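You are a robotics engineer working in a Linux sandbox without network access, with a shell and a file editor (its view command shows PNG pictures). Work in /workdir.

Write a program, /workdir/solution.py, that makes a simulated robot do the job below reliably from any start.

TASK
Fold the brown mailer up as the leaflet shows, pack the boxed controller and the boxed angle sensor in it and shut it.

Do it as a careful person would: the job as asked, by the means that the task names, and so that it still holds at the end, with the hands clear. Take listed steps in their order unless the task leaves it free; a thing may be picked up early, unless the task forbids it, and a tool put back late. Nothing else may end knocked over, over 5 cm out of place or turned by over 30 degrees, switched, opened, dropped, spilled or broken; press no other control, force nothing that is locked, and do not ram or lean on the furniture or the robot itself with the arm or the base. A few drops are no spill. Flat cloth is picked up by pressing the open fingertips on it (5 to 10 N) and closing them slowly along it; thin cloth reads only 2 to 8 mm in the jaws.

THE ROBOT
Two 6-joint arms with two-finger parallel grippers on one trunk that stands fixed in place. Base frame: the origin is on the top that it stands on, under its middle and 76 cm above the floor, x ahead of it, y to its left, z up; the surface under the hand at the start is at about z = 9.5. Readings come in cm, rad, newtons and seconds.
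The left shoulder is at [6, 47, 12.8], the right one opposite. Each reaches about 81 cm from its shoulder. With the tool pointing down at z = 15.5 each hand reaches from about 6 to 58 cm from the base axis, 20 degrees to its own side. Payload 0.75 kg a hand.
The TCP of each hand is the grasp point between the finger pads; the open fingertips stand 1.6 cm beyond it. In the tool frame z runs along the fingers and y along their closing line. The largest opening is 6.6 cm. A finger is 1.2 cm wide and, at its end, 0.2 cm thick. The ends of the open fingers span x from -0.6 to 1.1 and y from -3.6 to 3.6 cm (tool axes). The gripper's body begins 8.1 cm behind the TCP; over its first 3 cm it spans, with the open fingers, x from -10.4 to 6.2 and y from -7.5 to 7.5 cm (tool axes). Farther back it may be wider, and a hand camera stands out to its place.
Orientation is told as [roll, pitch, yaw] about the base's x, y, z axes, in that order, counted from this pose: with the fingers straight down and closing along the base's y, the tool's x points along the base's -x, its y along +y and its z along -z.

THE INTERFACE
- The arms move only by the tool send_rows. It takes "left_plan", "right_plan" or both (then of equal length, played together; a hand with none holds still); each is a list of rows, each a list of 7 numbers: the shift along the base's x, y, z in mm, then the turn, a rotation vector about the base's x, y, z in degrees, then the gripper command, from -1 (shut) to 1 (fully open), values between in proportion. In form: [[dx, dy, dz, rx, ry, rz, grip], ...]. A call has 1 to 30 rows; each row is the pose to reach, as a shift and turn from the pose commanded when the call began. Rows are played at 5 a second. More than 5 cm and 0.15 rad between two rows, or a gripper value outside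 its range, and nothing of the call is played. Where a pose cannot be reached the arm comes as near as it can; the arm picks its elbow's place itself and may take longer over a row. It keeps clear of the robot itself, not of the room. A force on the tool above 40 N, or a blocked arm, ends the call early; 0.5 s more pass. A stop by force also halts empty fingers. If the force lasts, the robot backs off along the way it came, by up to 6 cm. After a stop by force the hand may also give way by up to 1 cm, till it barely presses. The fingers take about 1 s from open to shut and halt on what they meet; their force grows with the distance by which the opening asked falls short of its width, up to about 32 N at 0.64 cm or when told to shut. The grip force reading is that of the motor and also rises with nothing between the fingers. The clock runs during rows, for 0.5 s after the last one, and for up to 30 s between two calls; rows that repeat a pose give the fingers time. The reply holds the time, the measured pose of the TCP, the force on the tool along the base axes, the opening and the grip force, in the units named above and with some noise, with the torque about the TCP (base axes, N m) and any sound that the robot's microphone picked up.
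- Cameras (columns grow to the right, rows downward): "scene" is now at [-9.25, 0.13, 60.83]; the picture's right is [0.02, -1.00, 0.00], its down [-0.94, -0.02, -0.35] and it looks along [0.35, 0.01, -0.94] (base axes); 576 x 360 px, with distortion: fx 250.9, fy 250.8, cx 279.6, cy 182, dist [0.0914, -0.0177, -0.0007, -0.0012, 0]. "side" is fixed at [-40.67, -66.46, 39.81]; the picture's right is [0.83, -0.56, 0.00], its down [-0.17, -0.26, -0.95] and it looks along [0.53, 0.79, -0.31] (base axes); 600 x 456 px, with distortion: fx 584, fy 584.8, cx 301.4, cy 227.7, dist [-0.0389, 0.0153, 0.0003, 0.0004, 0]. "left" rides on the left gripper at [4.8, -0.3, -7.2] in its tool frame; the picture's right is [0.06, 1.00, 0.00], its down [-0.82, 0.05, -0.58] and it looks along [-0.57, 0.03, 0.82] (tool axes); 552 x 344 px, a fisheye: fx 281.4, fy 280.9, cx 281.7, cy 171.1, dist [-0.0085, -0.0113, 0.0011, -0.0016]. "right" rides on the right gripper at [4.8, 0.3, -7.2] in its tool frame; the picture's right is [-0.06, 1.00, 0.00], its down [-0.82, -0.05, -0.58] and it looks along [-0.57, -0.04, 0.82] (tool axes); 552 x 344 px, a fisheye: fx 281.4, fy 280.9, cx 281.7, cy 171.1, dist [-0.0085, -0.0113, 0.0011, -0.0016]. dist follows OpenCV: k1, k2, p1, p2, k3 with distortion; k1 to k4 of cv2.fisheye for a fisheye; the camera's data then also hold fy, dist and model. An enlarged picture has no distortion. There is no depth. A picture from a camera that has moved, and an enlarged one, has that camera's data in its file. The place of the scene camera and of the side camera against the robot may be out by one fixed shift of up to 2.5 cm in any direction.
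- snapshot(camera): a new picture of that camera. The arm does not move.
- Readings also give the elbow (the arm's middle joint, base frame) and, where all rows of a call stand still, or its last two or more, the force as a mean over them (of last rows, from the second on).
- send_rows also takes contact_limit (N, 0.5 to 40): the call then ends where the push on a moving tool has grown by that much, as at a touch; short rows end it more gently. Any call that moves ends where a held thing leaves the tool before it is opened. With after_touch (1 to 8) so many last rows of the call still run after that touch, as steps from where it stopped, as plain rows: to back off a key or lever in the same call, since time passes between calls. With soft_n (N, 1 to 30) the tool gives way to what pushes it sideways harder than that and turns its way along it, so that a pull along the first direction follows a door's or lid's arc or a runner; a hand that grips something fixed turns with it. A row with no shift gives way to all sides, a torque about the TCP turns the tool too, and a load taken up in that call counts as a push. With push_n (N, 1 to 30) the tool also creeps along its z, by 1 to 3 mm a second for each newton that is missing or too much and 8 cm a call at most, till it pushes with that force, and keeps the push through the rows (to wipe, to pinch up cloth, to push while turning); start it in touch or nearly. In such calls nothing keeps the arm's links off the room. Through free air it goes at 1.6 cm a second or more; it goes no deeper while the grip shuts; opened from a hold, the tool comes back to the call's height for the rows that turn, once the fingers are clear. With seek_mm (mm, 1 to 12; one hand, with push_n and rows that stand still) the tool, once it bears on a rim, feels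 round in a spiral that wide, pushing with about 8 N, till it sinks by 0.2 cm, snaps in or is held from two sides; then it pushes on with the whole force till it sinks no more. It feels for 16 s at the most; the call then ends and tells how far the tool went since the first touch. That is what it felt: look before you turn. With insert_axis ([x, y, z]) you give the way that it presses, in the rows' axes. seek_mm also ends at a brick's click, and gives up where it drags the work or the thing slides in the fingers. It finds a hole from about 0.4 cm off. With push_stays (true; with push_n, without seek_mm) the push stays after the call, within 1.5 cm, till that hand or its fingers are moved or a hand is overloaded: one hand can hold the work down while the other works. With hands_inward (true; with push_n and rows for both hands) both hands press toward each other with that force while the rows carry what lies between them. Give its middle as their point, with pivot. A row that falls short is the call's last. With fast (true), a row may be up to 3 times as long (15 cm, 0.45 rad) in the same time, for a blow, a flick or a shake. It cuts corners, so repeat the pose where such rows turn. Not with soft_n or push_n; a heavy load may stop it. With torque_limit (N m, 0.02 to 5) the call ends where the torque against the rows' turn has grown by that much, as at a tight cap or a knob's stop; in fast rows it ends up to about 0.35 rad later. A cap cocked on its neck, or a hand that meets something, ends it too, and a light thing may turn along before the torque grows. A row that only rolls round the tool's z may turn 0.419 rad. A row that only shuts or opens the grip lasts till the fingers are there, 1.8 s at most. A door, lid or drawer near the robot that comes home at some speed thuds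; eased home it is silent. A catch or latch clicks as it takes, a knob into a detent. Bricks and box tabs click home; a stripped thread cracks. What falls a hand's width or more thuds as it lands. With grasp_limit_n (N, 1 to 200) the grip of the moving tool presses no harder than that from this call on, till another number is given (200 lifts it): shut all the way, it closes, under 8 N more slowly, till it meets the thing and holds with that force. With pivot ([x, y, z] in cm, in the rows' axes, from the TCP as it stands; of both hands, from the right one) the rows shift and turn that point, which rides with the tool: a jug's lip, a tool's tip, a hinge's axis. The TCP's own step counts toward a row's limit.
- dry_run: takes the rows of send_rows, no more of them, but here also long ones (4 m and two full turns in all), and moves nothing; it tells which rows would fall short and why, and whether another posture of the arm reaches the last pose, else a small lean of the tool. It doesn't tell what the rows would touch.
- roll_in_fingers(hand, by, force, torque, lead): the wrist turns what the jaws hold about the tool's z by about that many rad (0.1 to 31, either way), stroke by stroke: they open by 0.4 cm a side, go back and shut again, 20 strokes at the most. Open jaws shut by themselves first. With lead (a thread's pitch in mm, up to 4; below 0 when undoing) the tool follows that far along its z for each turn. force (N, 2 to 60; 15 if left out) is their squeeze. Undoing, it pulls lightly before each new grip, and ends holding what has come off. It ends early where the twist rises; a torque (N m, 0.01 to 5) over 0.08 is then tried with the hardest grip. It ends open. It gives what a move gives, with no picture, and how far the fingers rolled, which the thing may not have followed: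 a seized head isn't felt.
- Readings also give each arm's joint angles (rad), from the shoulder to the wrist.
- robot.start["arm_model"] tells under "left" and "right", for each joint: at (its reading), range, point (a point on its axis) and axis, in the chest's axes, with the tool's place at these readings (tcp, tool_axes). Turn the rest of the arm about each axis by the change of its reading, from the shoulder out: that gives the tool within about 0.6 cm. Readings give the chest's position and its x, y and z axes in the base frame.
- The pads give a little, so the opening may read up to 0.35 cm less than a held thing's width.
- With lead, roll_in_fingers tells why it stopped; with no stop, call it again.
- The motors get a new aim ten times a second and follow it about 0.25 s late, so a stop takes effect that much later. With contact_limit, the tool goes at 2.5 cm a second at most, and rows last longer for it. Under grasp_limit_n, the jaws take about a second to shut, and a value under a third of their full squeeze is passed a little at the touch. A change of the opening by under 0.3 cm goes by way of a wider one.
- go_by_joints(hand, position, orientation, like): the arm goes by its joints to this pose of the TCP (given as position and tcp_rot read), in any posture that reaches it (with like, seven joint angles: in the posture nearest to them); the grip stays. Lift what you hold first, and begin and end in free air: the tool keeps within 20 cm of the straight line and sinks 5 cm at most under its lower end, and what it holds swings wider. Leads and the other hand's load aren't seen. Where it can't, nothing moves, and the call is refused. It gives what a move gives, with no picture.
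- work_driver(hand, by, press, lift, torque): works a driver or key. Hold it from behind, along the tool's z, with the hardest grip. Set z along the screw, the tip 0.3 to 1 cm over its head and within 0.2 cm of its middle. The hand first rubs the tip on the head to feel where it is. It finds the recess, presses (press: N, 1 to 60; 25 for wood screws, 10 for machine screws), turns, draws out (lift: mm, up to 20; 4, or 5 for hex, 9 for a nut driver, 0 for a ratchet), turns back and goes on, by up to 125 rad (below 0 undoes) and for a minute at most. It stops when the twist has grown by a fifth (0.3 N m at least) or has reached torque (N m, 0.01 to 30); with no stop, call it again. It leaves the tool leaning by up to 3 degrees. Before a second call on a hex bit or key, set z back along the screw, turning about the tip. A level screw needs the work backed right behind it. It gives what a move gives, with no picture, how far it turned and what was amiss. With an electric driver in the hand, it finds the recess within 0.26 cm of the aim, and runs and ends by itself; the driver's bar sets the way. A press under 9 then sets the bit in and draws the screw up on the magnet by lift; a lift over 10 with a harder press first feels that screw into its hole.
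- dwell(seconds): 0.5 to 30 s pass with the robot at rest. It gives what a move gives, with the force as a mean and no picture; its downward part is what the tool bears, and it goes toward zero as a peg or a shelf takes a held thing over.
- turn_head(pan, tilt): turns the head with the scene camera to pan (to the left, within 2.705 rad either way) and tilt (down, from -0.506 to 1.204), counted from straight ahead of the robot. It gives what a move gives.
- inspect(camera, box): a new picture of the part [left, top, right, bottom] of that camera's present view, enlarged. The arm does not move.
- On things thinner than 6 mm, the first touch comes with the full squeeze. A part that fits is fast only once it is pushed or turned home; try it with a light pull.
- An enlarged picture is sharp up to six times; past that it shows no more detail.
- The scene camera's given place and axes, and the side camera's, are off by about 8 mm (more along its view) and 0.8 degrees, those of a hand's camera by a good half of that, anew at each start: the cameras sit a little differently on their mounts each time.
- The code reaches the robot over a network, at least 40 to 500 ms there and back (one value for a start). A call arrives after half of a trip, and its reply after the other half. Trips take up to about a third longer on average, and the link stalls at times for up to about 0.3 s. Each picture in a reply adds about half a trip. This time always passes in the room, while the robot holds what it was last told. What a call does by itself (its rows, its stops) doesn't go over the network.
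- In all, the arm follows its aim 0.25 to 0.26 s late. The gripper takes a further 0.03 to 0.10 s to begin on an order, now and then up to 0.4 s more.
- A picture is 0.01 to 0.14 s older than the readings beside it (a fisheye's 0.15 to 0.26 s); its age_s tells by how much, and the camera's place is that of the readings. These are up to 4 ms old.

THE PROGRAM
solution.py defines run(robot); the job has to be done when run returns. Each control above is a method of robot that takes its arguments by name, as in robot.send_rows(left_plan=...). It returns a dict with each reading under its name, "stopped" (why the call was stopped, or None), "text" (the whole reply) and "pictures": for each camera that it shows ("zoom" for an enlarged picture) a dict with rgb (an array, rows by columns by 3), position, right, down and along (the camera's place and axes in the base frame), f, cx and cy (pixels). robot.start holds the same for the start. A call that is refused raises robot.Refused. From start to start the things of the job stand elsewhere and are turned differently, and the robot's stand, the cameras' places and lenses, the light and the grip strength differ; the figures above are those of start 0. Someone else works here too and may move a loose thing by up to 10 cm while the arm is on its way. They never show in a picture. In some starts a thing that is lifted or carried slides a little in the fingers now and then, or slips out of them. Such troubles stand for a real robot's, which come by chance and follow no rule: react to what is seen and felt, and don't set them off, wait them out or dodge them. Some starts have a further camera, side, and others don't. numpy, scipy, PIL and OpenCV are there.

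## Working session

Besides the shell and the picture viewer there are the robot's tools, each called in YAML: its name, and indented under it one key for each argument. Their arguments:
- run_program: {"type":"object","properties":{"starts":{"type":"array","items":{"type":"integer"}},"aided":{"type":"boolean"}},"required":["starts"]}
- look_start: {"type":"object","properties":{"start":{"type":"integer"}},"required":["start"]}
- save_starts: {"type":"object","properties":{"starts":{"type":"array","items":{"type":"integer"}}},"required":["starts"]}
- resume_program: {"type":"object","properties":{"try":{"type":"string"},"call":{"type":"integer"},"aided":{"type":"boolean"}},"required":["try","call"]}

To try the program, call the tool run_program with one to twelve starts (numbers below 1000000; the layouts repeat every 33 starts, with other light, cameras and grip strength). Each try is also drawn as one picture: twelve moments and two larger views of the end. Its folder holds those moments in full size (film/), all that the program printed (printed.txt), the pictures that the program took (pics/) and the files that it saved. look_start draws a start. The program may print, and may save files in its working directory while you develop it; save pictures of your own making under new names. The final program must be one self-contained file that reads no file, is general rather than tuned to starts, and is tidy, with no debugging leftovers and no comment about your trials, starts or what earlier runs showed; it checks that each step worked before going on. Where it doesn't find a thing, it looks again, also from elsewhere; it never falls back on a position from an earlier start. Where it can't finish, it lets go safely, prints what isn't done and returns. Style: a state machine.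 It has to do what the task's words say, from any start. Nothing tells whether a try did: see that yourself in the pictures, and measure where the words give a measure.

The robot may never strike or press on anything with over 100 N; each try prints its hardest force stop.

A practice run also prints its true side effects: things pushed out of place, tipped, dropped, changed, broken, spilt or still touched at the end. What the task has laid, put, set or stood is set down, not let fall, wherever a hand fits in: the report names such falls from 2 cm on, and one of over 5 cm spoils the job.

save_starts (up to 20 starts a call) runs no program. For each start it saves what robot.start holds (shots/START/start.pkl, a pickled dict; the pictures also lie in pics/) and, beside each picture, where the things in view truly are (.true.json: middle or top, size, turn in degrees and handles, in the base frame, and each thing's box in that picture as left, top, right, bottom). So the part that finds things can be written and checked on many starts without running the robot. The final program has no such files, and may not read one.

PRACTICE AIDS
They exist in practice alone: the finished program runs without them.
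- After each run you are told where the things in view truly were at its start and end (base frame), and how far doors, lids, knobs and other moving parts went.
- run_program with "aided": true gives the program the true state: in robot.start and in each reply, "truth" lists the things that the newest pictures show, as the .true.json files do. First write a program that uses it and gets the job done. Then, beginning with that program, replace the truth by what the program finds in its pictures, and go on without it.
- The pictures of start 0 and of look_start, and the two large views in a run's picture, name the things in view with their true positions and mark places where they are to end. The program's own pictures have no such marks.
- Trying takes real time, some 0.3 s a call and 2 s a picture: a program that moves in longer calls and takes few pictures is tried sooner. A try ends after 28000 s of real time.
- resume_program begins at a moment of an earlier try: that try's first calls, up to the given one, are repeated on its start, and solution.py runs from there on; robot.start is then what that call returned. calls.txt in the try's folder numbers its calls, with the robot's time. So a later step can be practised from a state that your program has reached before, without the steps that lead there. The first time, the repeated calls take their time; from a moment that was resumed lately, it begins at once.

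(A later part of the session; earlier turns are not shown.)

```bash
cd /workdir && sed -n 145,183p runs/079_start62/log.txt | cut -c1-330; echo; grep -A30 "STATE fold_tuck" runs/079_start37/log.txt | cut -c1-300 | head -42
```

```text
676 #318 STATE fold_tuck
682 #321   look 122 1.00 at [13.42 13.78  0.1 ] yaw 168.5 err [ 0.32 -0.02  0.  ] -0.5 tilt 0 FW 87 BW 82/84 LFE 90 LBE 90/89 LOW 90/90 LWT 90/89 LIW 90/90 LLWi 95/94 RFE 90 RBE 90/89 ROW 91 RWT 90/94 RIW 90 RLWi 95/92
684 #322   hold l tip [11.76  6.27 18.28] err [-0.12  0.03  0.1 ] rot [ 0.33 -0.35 -0.02] F [ 0.2  4.3 -0.6] w 0.15
697 #327   look 173 0.98 at [13.13 13.63  0.1 ] yaw 167.2 err [0.33 0.03 0.  ] 0.2 tilt 0 FW 87/87 BW 85 TF 46/45 LFE 90 LBE 90 LOW 90 LWT 90/89 LIW 90 LLWi 95/94 RFE 90/89 RBE 90 ROW 91/90 RWT 90/94 RIW 90/85 RLWi 95/92
697 #327 STATE lean_lid
701 #330   look 174 0.98 at [13.13 13.63  0.1 ] yaw 167.2 err [0.33 0.03 0.  ] 0.2 tilt 0 FW 87/87 BW 85 TF 46/45 LFE 90 LBE 90 LOW 90 LWT 90/89 LIW 90 LLWi 95/94 RFE 90/89 RBE 90 ROW 91/90 RWT 90/94 RIW 90/85 RLWi 95/92
715 #336   backed l tip [13.3  14.09 13.73] err [ 0.05 -0.02  0.64] rot [-0.79 -0.26  0.64] F [ 0.6 -0.1  6.5] w 3.74
715 #336   backed r tip [11.76  8.21  5.01] err [-0.18 -0.18 -0.06] rot [ 0.11  0.08 -0.04] F [-1.5 -6.2  1.4] w 0.0
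720 #337   entered l tip [13.62 15.75  7.69] err [0.04 0.13 0.11] rot [0.28 0.01 0.11] F [ 0.8 -2.   1. ] w 4.27
720 #337   entered r tip [11.76  8.39  5.1 ] err [-0.18 -0.01  0.02] rot [ 0.34  0.02 -0.05] F [-1.4 -4.3  0.9] w 0.0
723 #339 STATE press_lid
726 #341   shut l tip [14.19 18.39  6.04] err [0.04 0.07 0.02] rot [ 0.26 -0.13  0.23] F [0.5 0.5 2.7] w 6.57
727 #342   shut l tip [14.18 18.49  5.69] err [ 0.06  0.03 -0.03] rot [ 0.37 -0.17  0.14] F [ 0.8 -0.9  2.1] w 6.57
728 #343   shut l tip [14.15 18.66  5.42] err [0.07 0.07 0.  ] rot [ 0.38 -0.19  0.17] F [ 0.  -0.2  3.1] w 6.57
729 #344   shut l tip [14.18 18.75  5.18] err [0.13 0.04 0.06] rot [ 0.25 -0.28  0.31] F [ 1.6 -0.6  3.1] w 6.58
741 #352   look 216 0.81 at [12.7 12.2  0.1] yaw 167.6 err [ 0.3 -0.  -0. ] 0.6 tilt 0 FW 86 BW 91/88 L 91/7 TF 88/66 LFE 90 LBE 90/89 LOW 89/90 LWT 90/89 LIW 90/91 LLWi 95/94 RFE 90 RBE 90/89 ROW 91 RWT 90/94 RIW 90 RLWi 95/91
741 #352   look 324 0.92 at [12.72 12.19  0.1 ] yaw 167.5 err [ 0.32 -0.01 -0.  ] 0.5 tilt 0 FW 87 BW 88/88 L 7/7 TF 66/66 LFE 90 LBE 90/89 LOW 90/90 LWT 90/89 LIW 90/91 LLWi 95/94 RFE 90 RBE 90/89 ROW 91 RWT 90/94 RIW 90 RLWi 95/91
750 #354 FAILED press_lid the lid does not stay shut
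750 #354 STATE recover
758 #363   look 174 0.99 at [12.71 12.2   0.1 ] yaw 167.4 err [0.31 0.   0.  ] 0.4 tilt 0 FW 87/87 BW 88 L 7/7 TF 66/66 LFE 90 LBE 90 LOW 90 LWT 90/89 LIW 90 LLWi 95/94 RFE 90 RBE 90 ROW 91 RWT 90 RIW 90 RLWi 95/91
758 #363 STATE lean_lid
763 #366   look 172 0.99 at [12.71 12.2   0.1 ] yaw 167.4 err [0.31 0.   0.  ] 0.4 tilt 0 FW 87/87 BW 88 L 7/7 TF 66/66 LFE 90 LBE 90 LOW 90 LWT 90/89 LIW 90 LLWi 95/94 RFE 90/89 RBE 90 ROW 91 RWT 90/94 RIW 90/85 RLWi 95/91
776 #372   backed l tip [12.92 13.05 14.16] err [0.02 0.05 1.05] rot [-1.86 -0.12  0.02] F [-1.8  4.8 11.4] w 3.71
776 #372   backed r tip [11.4   6.95  4.65] err [-0.2  -0.27 -0.44] rot [-0.77  0.06  0.35] F [ -1.5 -12.9   2.2] w 0.0
778 #373 TEXT ['stopped in row 5 (left hand): the force on the tool passed its limit at 47 N (the readings are from after the stop); the commanded pose is now the measured one']
778 #373 FAILED lean_lid the move was stopped: stopped in row 5 (left hand): the force on the tool passed its limit at 47 N (the readings are from after the stop); the commanded pose is now the measured one
778 #373 STATE recover
793 #384   look 175 0.99 at [12.83 12.59  0.1 ] yaw 167.7 err [ 0.33 -0.01 -0.  ] -0.3 tilt 0 FW 87/87 BW 89 L 18/18 TF 80/81 LFE 90/89 LBE 90 LOW 90 LWT 90/89 LIW 90 LLWi 95/94 RFE 90 RBE 90 ROW 91 RWT 90 RIW 90 RLWi 95/91
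793 #384 STATE lean_lid
798 #387   look 174 0.99 at [12.82 12.59  0.1 ] yaw 167.7 err [ 0.32 -0.01  0.  ] -0.3 tilt 0 FW 87/87 BW 89 L 18/18 TF 80/81 LFE 90 LBE 90 LOW 90 LWT 90/89 LIW 90 LLWi 95/94 RFE 90/89 RBE 90 ROW 91/90 RWT 90/94 RIW 90/85 RLWi 95/91
810 #393   backed l tip [13.05 13.5  13.24] err [0.05 0.06 0.13] rot [-0.5  -0.11  0.1 ] F [ 0.7 -2.6  1.8] w 3.71
810 #393   backed r tip [11.72  7.68  5.06] err [-0.02  0.04 -0.04] rot [-0.19  0.06  0.14] F [-0.6 -4.5  0.6] w 0.0
815 #394   entered l tip [13.27 14.4   7.86] err [ 0.02 -0.19  0.27] rot [-0.9   0.05  0.07] F [ 0.7 -5.   3. ] w 4.27
815 #394   entered r tip [11.71  7.84  5.14] err [-0.03  0.2   0.04] rot [0.05 0.01 0.02] F [-1.3 -1.9  0.3] w 0.0
818 #396 STATE press_lid
820 #398   shut l tip [13.85 17.14  6.23] err [ 0.05 -0.16  0.21] rot [-0.55  0.06  0.22] F [-0.7 -1.2 11.9] w 6.58
832 #406   look 229 0.72 at [13.26 14.26  0.09] yaw 168.3 err [ 0.26  0.06 -0.01] 0.3 tilt 0 FW 84 BW 91/91 L 91/70 TF 88 LFE 90/89 LBE 90/89 LOW 90/90 LWT 90/88 LIW 90/91 LLWi 95/94 RFE 90 RBE 90/89 ROW 92 RWT 90/94 RIW 90 RLWi 95/91
832 #406   look 286 0.86 at [13.26 14.25  0.08] yaw 168.3 err [ 0.26  0.05 -0.02] 0.3 tilt 0 FW 85 BW 93/91 L 67/70 TF 88 LFE 90/89 LBE 90/89 LOW 90/90 LWT 90/88 LIW 90/91 LLWi 95/94 RFE 90 RBE 90/89 ROW 92 RWT 90/94 RIW 90 RLWi 95/91
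841 #408 FAILED press_lid the lid does not stay shut

712 #330 STATE fold_tuck
718 #333   look 140 0.95 at [13.72 14.26  0.1 ] yaw 167.8 err [-0.38  0.16  0.  ] -0.2 tilt 0 FW 86 BW 98/87 LFE 90 LBE 90/89 LOW 90/90 LWT 90/90 LIW 90/89 LLWi 95/94 RFE 90 RBE 90/89 ROW 89 RWT 90/90 RIW 90 RLWi 95/94
721 #334   hold l tip [13.19 12.38 18.21] err [-0.13 -0.04  0.05] rot [ 0.6  -0.48  0.06] F [ 1.3 -4.   1.1] w 0.15
735 #339   look 196 0.99 at [13.72 15.55  0.1 ] yaw 167.6 err [-0.38  0.15  0.  ] -0.4 tilt 0 FW 86/87 BW 92 TF 46/44 LFE 90/89 LBE 90 LOW 90 LWT 90/90 LIW 90/89 LLWi 95/94 RFE 90/89 RBE 90 ROW 90 RWT 90/90 RIW 90 RLWi 95/94
735 #339 STATE lean_lid
739 #342   look 195 0.99 at [13.73 15.55  0.1 ] yaw 167.6 err [-0.37  0.15  0.  ] -0.4 tilt 0 FW 86/87 BW 92/91 TF 46/44 LFE 90 LBE 90 LOW 91 LWT 90/90 LIW 90 LLWi 95/94 RFE 90/89 RBE 90 ROW 90 RWT 90/90 RIW 90/90 RLWi 95/94
752 #348   backed l tip [13.95 16.88 13.35] err [-0.05  0.16  0.24] rot [ 0.11 -0.13  0.02] F [ 0.6 -0.8  1.9] w 3.71
752 #348   backed r tip [12.44 10.8   5.01] err [-0.25 -0.06 -0.09] rot [ 0.5  -0.12  0.15] F [-0.6 -6.   0.5] w 0.0
758 #349 TEXT ['stopped in row 21 (left hand): the held thing left the tool; the commanded pose is now the measured one']
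759 #350 TEXT ['stopped in row 1 (left hand): the held thing left the tool; the commanded pose is now the measured one']
760 #351   entered l tip [14.03 17.62  7.77] err [-0.14  0.07  0.19] rot [-0.38  0.09 -0.09] F [ 1.2 -2.7  2.5] w 4.05
760 #351   entered r tip [12.57 11.09  5.31] err [-0.13  0.23  0.21] rot [ 0.5  -0.19  0.31] F [-1.5 -3.1  0.1] w 0.0
763 #353 STATE press_lid
766 #355   shut l tip [14.6  20.33  6.48] err [-0.12  0.07  0.46] rot [-1.02  0.18 -0.18] F [ 0.6 -1.8  4.4] w 6.58
767 #356   shut l tip [14.59 20.39  6.27] err [-0.09  0.    0.55] rot [-0.92  0.1  -0.14] F [-0.1 -1.9  3.6] w 6.58
768 #357   shut l tip [14.55 20.43  6.1 ] err [-0.09 -0.09  0.67] rot [-1.05  0.08 -0.27] F [-1.7  2.5 16.3] w 6.54
780 #365   look 287 0.84 at [14.   17.57  0.1 ] yaw 167.1 err [-0.4   0.17  0.  ] 0.1 tilt 0 FW 84 BW 91/91 L 91/82 TF 88/96 LFE 90 LBE 90/89 LOW 90/90 LWT 90/90 LIW 90/89 LLWi 95/94 RFE 90 RBE 90 ROW 91 RWT 90 RIW 90 RLWi 95
780 #365   look 310 0.91 at [13.99 17.58  0.1 ] yaw 167.1 err [-0.41  0.18  0.  ] 0.1 tilt 0 FW 84 BW 94/91 L 80/82 TF 88/96 LFE 90 LBE 90/89 LOW 90/90 LWT 90/90 LIW 90/89 LLWi 95/94 RFE 90 RBE 90 ROW 91 RWT 90 RIW 90 RLWi 95
789 #367 FAILED press_lid the lid does not stay shut
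789 #367 STATE recover
797 #376   look 182 0.97 at [13.97 17.54  0.1 ] yaw 166.9 err [-0.43  0.14 -0.  ] -0.1 tilt 0 FW 84/84 BW 93 L 79/82 TF 88/96 LFE 90/89 LBE 90 LOW 90 LWT 90/90 LIW 90 LLWi 95/94 RFE 90 RBE 90 ROW 90 RWT 90/90 RIW 90 RLWi 95/94
797 #376 STATE lean_lid
797 #376 STATE press_lid
808 #381   shut l tip [15.19 22.76  6.14] err [ 0.05 -0.05  0.13] rot [-0.18  0.21 -0.11] F [-1.5 -1.7  2.5] w 6.6
810 #382   shut l tip [15.19 22.66  6.02] err [ 0.09 -0.27  0.31] rot [-0.71  0.21 -0.13] F [-1.9  1.2 17.1] w 6.56
820 #390   look 283 0.85 at [14.02 17.62  0.1 ] yaw 167.1 err [-0.38  0.12  0.  ] 0.1 tilt 0 FW 84 BW 91/90 L 91/85 TF 88/93 LFE 90 LBE 90/89 LOW 90/90 LWT 90/90 LIW 90/89 LLWi 95/94 RFE 90 RBE 90 ROW 91 RWT 90 RIW 90 RLWi 95
820 #390   look 306 0.93 at [14.02 17.63  0.1 ] yaw 167.1 err [-0.38  0.13  0.  ] 0.1 tilt 0 FW 84 BW 95/90 L 81/85 TF 88/93 LFE 90 LBE 90/89 LOW 90/90 LWT 90/90 LIW 90/89 LLWi 95/94 RFE 90 RBE 90 ROW 91 RWT 90 RIW 90 RLWi 95
820 #390   look 303 0.93 at [14.01 17.62  0.1 ] yaw 167.1 err [-0.39  0.12  0.  ] 0.1 tilt 0 FW 85 BW 96/90 L 81/85 TF 66/93 LFE 90 LBE 90/89 LOW 90/90 LWT 90/90 LIW 90/89 LLWi 95/94 RFE 90 RBE 90 ROW 91 RWT 90 RIW 90 RLWi 95
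830 #392 FAILED press_lid the lid does not stay shut
830 #392 STATE recover
838 #401   look 181 0.97 at [14.  17.6  0.1] yaw 167.0 err [-0.4  0.1 -0. ] -0.0 tilt 0 FW 84/84 BW 96 L 80/85 TF 66/93 LFE 90/89 LBE 90 LOW 90 LWT 90/90 LIW 90 LLWi 95/94 RFE 90 RBE 90 ROW 90 RWT 90/90 RIW 90 RLWi 95
```

```bash
cd /workdir && cat src/a_geometry.py && cat src/c_arms.py
```

```text
"""Folds a roll-end mailer, packs two boxed parts in it and shuts it.

Lengths are in cm and angles in degrees, except joint angles (rad). The mailer's own axes are u (across, to its
right), v (from the front wall to the lid) and w (up from its floor).
"""
import collections
import contextlib
import copy
import re

import cv2
import numpy as np
from scipy.optimize import least_squares
from scipy.spatial.transform import Rotation

# ---------------------------------------------------------------- vectors and turns


def vec(*values):
    return np.array(values, float)


def unit(v):
    return v / np.maximum(np.linalg.norm(v, axis=-1, keepdims=True), 1e-9)


def sin(degrees):
    return np.sin(np.radians(degrees))


def cos(degrees):
    return np.cos(np.radians(degrees))


def wrap(degrees):
    return (degrees + 180) % 360 - 180


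def heading(v):
    return float(np.degrees(np.arctan2(v[1], v[0])))


def level(degrees):
    return vec(cos(degrees), sin(degrees), 0)


def turn(rotation_vector):
    return cv2.Rodrigues(np.radians(np.asarray(rotation_vector, float)))[0]


def turn_vector(matrix):
    return np.degrees(Rotation.from_matrix(matrix).as_rotvec())


X, Y, Z = np.eye(3)

# ---------------------------------------------------------------- the mailer

CARD = 0.2
HALF_DEPTH = 4.85
WALL = 6.25
EAR_HINGE = 7.92
SIDE_HINGE = 8.2
LID_HINGE = 11.1
TUCK_HINGE = 20.55
TUCK = 5.6
WING_HINGE = 7.24
SIDES = {'left': -1, 'right': 1}


def make_panels():
    """name: (parent, a point on the hinge, the hinge's axis, the outline on the flat blank)."""
    def mirrored(half):
        return half + [(-u, v) for u, v in reversed(half)]

    panels = {
        'floor': (None, (0, 0), (1, 0), mirrored([(8.2, -4.85), (8.2, 4.85)])),
        'front wall': ('floor', (0, -4.85), (-1, 0), mirrored([(7.92, -11.1), (7.92, -4.85)])),
        'back wall': ('floor', (0, 4.85), (1, 0), mirrored([(7.92, 4.85), (7.92, 11.1)])),
        'lid': ('back wall', (0, 11.1), (1, 0), mirrored([(7.24, 11.1), (7.24, 20.55)])),
        'tuck flap': ('lid', (0, 20.55), (1, 0),
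                      mirrored([(6.75, 20.55), (6.75, 24.3), (6.4, 25.3), (5.6, 25.95), (4.7, 26.15)])),
    }
    ear = [(7.92, 5.15), (12.0, 5.15), (12.35, 5.5), (12.35, 9.45), (9.9, 10.75), (7.92, 10.9)]
    wing = [(7.24, 11.3), (8.3, 11.45), (9.4, 11.9), (10.6, 12.8), (11.6, 13.9), (12.55, 15.3), (12.55, 18.1),
            (7.24, 19.9)]
    for side, s in SIDES.items():
        for part, parent, hinge, outline in (
                ('front ear', 'front wall', 7.92, [(u, -v) for u, v in ear]),
                ('back ear', 'back wall', 7.92, ear),
                ('outer wall', 'floor', 8.2, [(8.2, -4.85), (8.8, -5), (14.45, -5), (14.45, 5), (8.8, 5), (8.2, 4.85)]),
                ('wall top', side + ' outer wall', 14.45, [(14.45, -4.63), (15.02, -4.63), (15.02, 4.63), (14.45, 4.63)]),
                ('inner wall', side + ' wall top', 15.02, [(15.02, -4.63), (21.05, -4.33), (21.05, 4.33), (15.02, 4.63)]),
                ('lid wing', 'lid', 7.24, wing)):
            panels[f'{side} {part}'] = (parent, (s * hinge, 0), (0, -s), [(s * u, v) for u, v in outline])
    return panels


PANELS = make_panels()
NAMES = list(PANELS)


class Mailer:
    """Where the middle of the mailer's floor is, how the floor is turned and how far each crease is folded."""

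    def __init__(self, origin, yaw):
        self.origin = vec(origin[0], origin[1], CARD / 2)
        self.axes = turn(yaw * Z)
        self.fold = dict.fromkeys(NAMES[1:], 0.0)

    @property
    def yaw(self):
        return heading(self.axes[:, 0])

    def at(self, u, v, w=0.0):
        return self.origin + self.axes @ vec(u, v, w)

    def along(self, u, v, w=0.0):
        return self.axes @ vec(u, v, w)

    def frames(self):
        """For each panel, the turn and the shift that take points of the flat blank to where they now are."""
        frames = {'floor': (self.axes, self.origin)}
        for name, (parent, pivot, axis, _) in PANELS.items():
            if parent:
                bend, pivot = turn(self.fold[name] * vec(*axis, 0)), vec(*pivot, 0)
                axes, origin = frames[parent]
                frames[name] = (axes @ bend, origin + axes @ (pivot - bend @ pivot))
        return frames

    def on(self, name, u, v, w=0.0):
        axes, origin = self.frames()[name]
        return origin + axes @ vec(u, v, w)

    def folded(self, fold):
        other = copy.deepcopy(self)
        other.fold.update(fold)
        return other

    def placed(self, x, y, yaw, lift=0.0):
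        other = Mailer((x, y), yaw).folded(self.fold)
        other.origin[2] += lift
        return other

# ---------------------------------------------------------------- the arms

HANDS = ('left', 'right')
SHOULDER = {'left': vec(6, 47, 12.8), 'right': vec(6, -47, 12.8)}
JOINT_LOW = vec(-3.0, -1.78, 0.07, -3.0, -1.78, -3.0)
JOINT_HIGH = vec(3.0, 1.19, 3.05, 3.0, 2.15, 3.0)
STRETCHED = 0.8
TOOL_ON_WRIST = np.array([[0, 0, 1.0], [0, 1, 0], [-1, 0, 0]])
TOOL_DOWN = np.diag([-1.0, 1, -1])
FINGERTIP = vec(0.4, 0, 1.62)
OPEN = 6.6


class Failed(Exception):
    """A step did not work."""


class Pose:
    """The point between the fingertips, the tool's axes and the opening of the jaws (below 0: squeezing)."""

    def __init__(self, tip, axes, opening):
        self.tip, self.axes, self.opening = tip, axes, opening

    @property
    def tcp(self):
        return self.tip - self.axes @ FINGERTIP

    def shifted(self, shift):
        return Pose(self.tip + shift, self.axes, self.opening)

    def opened(self, opening):
        return Pose(self.tip, self.axes, opening)

    def back(self, distance):
        return self.shifted(-distance * self.axes[:, 2])

    def at_height(self, z):
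        return self.shifted((z - self.tip[2]) * Z)

    def turned(self, rotation, about):
        return Pose(about + rotation @ (self.tip - about), rotation @ self.axes, self.opening)

    def toward(self, other, t):
        return Pose(self.tip + t * (other.tip - self.tip), turn(t * turn_vector(other.axes @ self.axes.T)) @ self.axes,
                    self.opening + t * (other.opening - self.opening))


def tool_axes(fingers, bulk):
    """The fingers point one way, and the bulky side of the hand, toward which its camera looks, about another."""
    fingers = unit(fingers)
    back = unit((bulk @ fingers) * fingers - bulk)
    return np.stack([back, np.cross(fingers, back), fingers], 1)


def slant(toward, tilt):
    """The direction that points down, tilted toward a heading."""
    return sin(tilt) * level(toward) - cos(tilt) * Z


def about(axis, radians):
    return cv2.Rodrigues(axis * radians)[0]


def forward(hand, q):
    """The TCP and the tool's axes at these joint angles."""
    s = SIDES[hand]
    axes = about(Z, s * q[0]) @ about(Y, q[1])
    elbow = SHOULDER[hand] + axes @ vec(6, 0, 30)
    axes = axes @ about(Y, q[2] - np.pi / 2)
    wrist = elbow + 30 * axes[:, 0]
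    axes = axes @ about(X, s * q[3]) @ about(Y, q[4]) @ about(X, s * q[5])
    return wrist + 20 * axes[:, 0], axes @ TOOL_ON_WRIST


def inverse(hand, tcp, axes, near=None):
    """Joint angles for a pose: the posture nearest to `near`, else the one with the wrist bent down."""
    s = SIDES[hand]
    span = tcp - 20 * axes[:, 2] - SHOULDER[hand]
    azimuth, distance, upper = np.arctan2(span[1], span[0]), np.linalg.norm(span), np.hypot(6, 30)
    if not 3 < distance < upper + 30:
        return None
    rise = np.arcsin(span[2] / distance) + np.arccos((upper ** 2 + distance ** 2 - 900) / (2 * upper * distance))
    shoulder = np.arctan2(30, 6) - rise
    elbow = np.pi - np.arccos((upper ** 2 + 900 - distance ** 2) / (60 * upper)) + np.arctan2(6, 30)
    rest = (about(Z, azimuth) @ about(Y, shoulder + elbow - np.pi / 2)).T @ axes @ TOOL_ON_WRIST.T
    twist, bend, roll = np.arctan2(rest[1, 0], -rest[2, 0]), np.arccos(np.clip(rest[0, 0], -1, 1)), np.arctan2(*rest[0, 1:])
    q = vec(s * azimuth, shoulder, elbow, s * twist, bend, s * roll)
    flipped = (q * [1, 1, 1, 1, -1, 1] + np.pi * vec(1, 1, 1, 2, 1, 2)) % (2 * np.pi) - np.pi
    return flipped if near is not None and abs(flipped - near).sum() < abs(q - near).sum() else q


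def shortfall(reply):
    return max(map(float, re.findall(r'short by ([\d.]+) cm', reply['text'])), default=0)


class Arm:
    """One arm: what it was told, where it truly is, and how to lead it so that sag and friction cancel."""

    def __init__(self, hand, reply):
        self.hand = hand
        self.zero = np.zeros(6)
        self.drift = np.zeros(6)
        self.read(reply)
        self.anchor(forward(hand, self.joints), OPEN)

    def read(self, reply):
        def get(name):
            return np.array(reply[f'{self.hand}_{name}'], float)

        rough = np.delete(get('joint angles'), 2)
        fine = inverse(self.hand, get('position'), Rotation.from_euler('xyz', get('tcp_rot')).as_matrix() @ TOOL_DOWN, rough)
        self.joints = rough if fine is None or abs(fine - rough).max() > 0.05 else fine
        self.width, self.force = float(get('grip_width')), get('ft_force')

    def pose_at(self, joints, opening):
        tcp, axes = forward(self.hand, joints + self.zero)
        return Pose(tcp + axes @ FINGERTIP, axes, opening)

    @property
    def pose(self):
        return self.pose_at(self.joints, self.width)

    def calibrate(self, zero):
        self.zero = zero
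        self.aim = self.pose_at(self.aim_joints, self.aim.opening)

    def joints_for(self, pose, near=None):
        """The joint readings at which the hand truly has this pose, or None where it is out of reach."""
        q = inverse(self.hand, pose.tcp, pose.axes, near)
        if q is None:
            return None
        within = np.clip(q - self.zero, JOINT_LOW, JOINT_HIGH)
        return within if abs(q - self.zero - within).max() < 0.04 else None

    def slack(self, q):
        """How far each joint sags from its command, and how far friction lets it stay off that."""
        tcp, axes = forward(self.hand, q)
        radius = np.linalg.norm((tcp - 10 * axes[:, 2] - SHOULDER[self.hand])[:2])
        return vec(0, 0.5 * radius, 4.5, -1.5, 3, 0) / 1000, vec(3, 5 + 0.27 * radius, 8.5, 2.5, 4, 3) / 1000

    def anchor(self, command, opening):
        self.command, self.aim_joints = command, self.joints
        self.aim = self.pose_at(self.joints, opening)
        told = inverse(self.hand, *command, self.joints)
        sag, friction = self.slack(self.joints)
        self.way = np.zeros(6) if told is None else np.clip((sag + told - self.joints) / friction, -1, 1)

    def lead(self, pose):
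        """Takes a pose as the next aim and gives the TCP and axes to command for it."""
        q = self.joints_for(pose, self.aim_joints)
        if q is None or abs(q - self.aim_joints).max() > 1.2:
            raise Failed(f'the {self.hand} hand cannot reach {np.round(pose.tip, 1)}')
        self.way = np.clip(self.way + (q - self.aim_joints) / 0.002, -1, 1)
        self.aim, self.aim_joints = pose, q
        sag, friction = self.slack(q)
        self.command = forward(self.hand, q - sag - self.drift + friction * self.way)
        return self.command

    def plan(self, poses):
        """The rows of one call that lead through these poses."""
        origin, start_axes = self.command
        return [[*(10 * (tcp - origin)).tolist(), *turn_vector(axes @ start_axes.T).tolist(),
                 float(np.clip(2 * pose.opening / OPEN - 1, -1, 1))] for pose in poses for tcp, axes in [self.lead(pose)]]

    def learn(self, before):
        """Takes up part of the error with which the joints that moved came to rest in free air."""
        if self.aim_joints[2] > STRETCHED:
            error = np.clip(self.joints - self.aim_joints, -0.015, 0.015) * (abs(self.joints - before) > 0.004)
            self.drift = np.clip(self.drift + 0.35 * error, -0.012, 0.012)


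class Hands:
    """Moves both arms along true poses."""

    def __init__(self, robot):
        self.robot = robot
        self.arms = {hand: Arm(hand, robot.start) for hand in HANDS}
        self.heard = ''
        self.holder = None

    def __getitem__(self, hand):
        return self.arms[hand]

    def take(self, reply):
        for arm in self.arms.values():
            arm.read(reply)
        self.heard += reply['text']

    def reset(self, hand):
        """Makes the commanded pose known again; the hand must be in free air."""
        arm = self.arms[hand]
        tcp, axes = forward(hand, arm.joints)
        self.take(self.robot.go_by_joints(hand=hand, position=tcp.tolist(), like=np.insert(arm.joints, 2, 0).tolist(),
                                          orientation=Rotation.from_matrix(axes @ TOOL_DOWN).as_euler('xyz').tolist()))
        arm.anchor((tcp, axes), arm.aim.opening)

    def move(self, speed=2.5, hold=0, free=True, fast=False, **paths):
        """Leads each named hand through its pose or poses, at most `speed` cm a row; `free` if nothing is touched."""
        paths = {hand: path if isinstance(path, list) else [path] for hand, path in paths.items()}
        rows = {hand: [self.arms[hand].aim] for hand in paths}
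        for i in range(max(map(len, paths.values()))):
            legs = {hand: (rows[hand][-1], path[min(i, len(path) - 1)]) for hand, path in paths.items()}
            count = max(max(np.linalg.norm(b.tip - a.tip) / speed, abs(b.opening - a.opening) / 1.5, 0.5,
                            np.linalg.norm(turn_vector(b.axes @ a.axes.T)) / (12 if fast else 5.5)) for a, b in legs.values())
            count = int(np.ceil(count - 1e-6))
            for hand, (a, b) in legs.items():
                rows[hand] += [a.toward(b, (k + 1) / count) for k in range(count)]
        rows = {hand: poses[1:] + poses[-1:] * hold for hand, poses in rows.items()}
        for hand, poses in rows.items():
            copy.copy(self.arms[hand]).plan(poses)
        first, count = 0, len(next(iter(rows.values())))
        aims = {hand: [arm.aim] * count for hand, arm in self.arms.items()}
        for _ in range(25):
            played = self.play({hand: poses[first:first + 30] for hand, poses in rows.items()}, free, fast)
            first += played
            if first >= count:
                return
            if played < 30:
                rows = {**aims, **rows}
        raise Failed('the move was stopped again and again')

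    def play(self, rows, free, fast):
        """Sends one call's rows and tells how many were played; card slipping past idle fingers only interrupts them."""
        before = {hand: arm.joints for hand, arm in self.arms.items()}
        plans = {hand + '_plan': self.arms[hand].plan(poses) for hand, poses in rows.items()}
        steps = np.concatenate([np.diff(np.array(plan)[:, :6], axis=0, prepend=0) for plan in plans.values()])
        fast = fast or np.linalg.norm(steps[:, :3], axis=1).max() > 49 or np.linalg.norm(steps[:, 3:], axis=1).max() > 8.4
        reply = self.robot.send_rows(**plans, fast=bool(fast))
        self.take(reply)
        if shortfall(reply) > 1:
            raise Failed('an arm fell short of its aim')
        if not reply['stopped']:
            for hand in rows if free else ():
                self.arms[hand].learn(before[hand])
            return 30
        for hand, arm in self.arms.items():
            arm.anchor(forward(hand, arm.joints if hand in rows else before[hand]), arm.aim.opening)
        slipped = re.search(r'row (\d+) \((\w+) hand\): the held thing left', reply['stopped'])
        if not slipped or slipped[2] == self.holder:
            raise Failed(f'the move was stopped: {reply["stopped"]}')
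        return int(slipped[1]) - 1

    def swing(self, hand, goal):
        """The poses along which a hand gets to a goal by turning each joint evenly."""
        arm = self.arms[hand]
        end = arm.joints_for(goal)
        if end is None:
            raise Failed(f'the {hand} hand cannot reach {np.round(goal.tip, 1)}')
        fine = [arm.pose_at(arm.aim_joints + t * (end - arm.aim_joints), goal.opening) for t in np.linspace(0, 1, 41)]
        effort = np.cumsum([0] + [max(np.linalg.norm(b.tip - a.tip) / 4.6, np.linalg.norm(turn_vector(b.axes @ a.axes.T)) / 11)
                                  for a, b in zip(fine, fine[1:])])
        shares = np.interp(np.linspace(0, effort[-1], int(effort[-1]) + 2)[1:], effort, np.linspace(0, 1, 41))
        return [arm.pose_at(arm.aim_joints + t * (end - arm.aim_joints), goal.opening) for t in shares[:-1]] + [goal]

    def reaches(self, hand, goal):
        """Whether the robot itself finds that a hand can go to this pose."""
        rows = copy.copy(self.arms[hand]).plan(self.swing(hand, goal))
        reply = self.robot.dry_run(**{hand + '_plan': rows[::-1][::len(rows) // 30 + 1][::-1]})
        SAY('  dry', reply['text'])
        return shortfall(reply) == 0

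    def travel(self, **goals):
        self.move(speed=5, hold=1, fast=True, **{hand: self.swing(hand, goal) for hand, goal in goals.items()})
```

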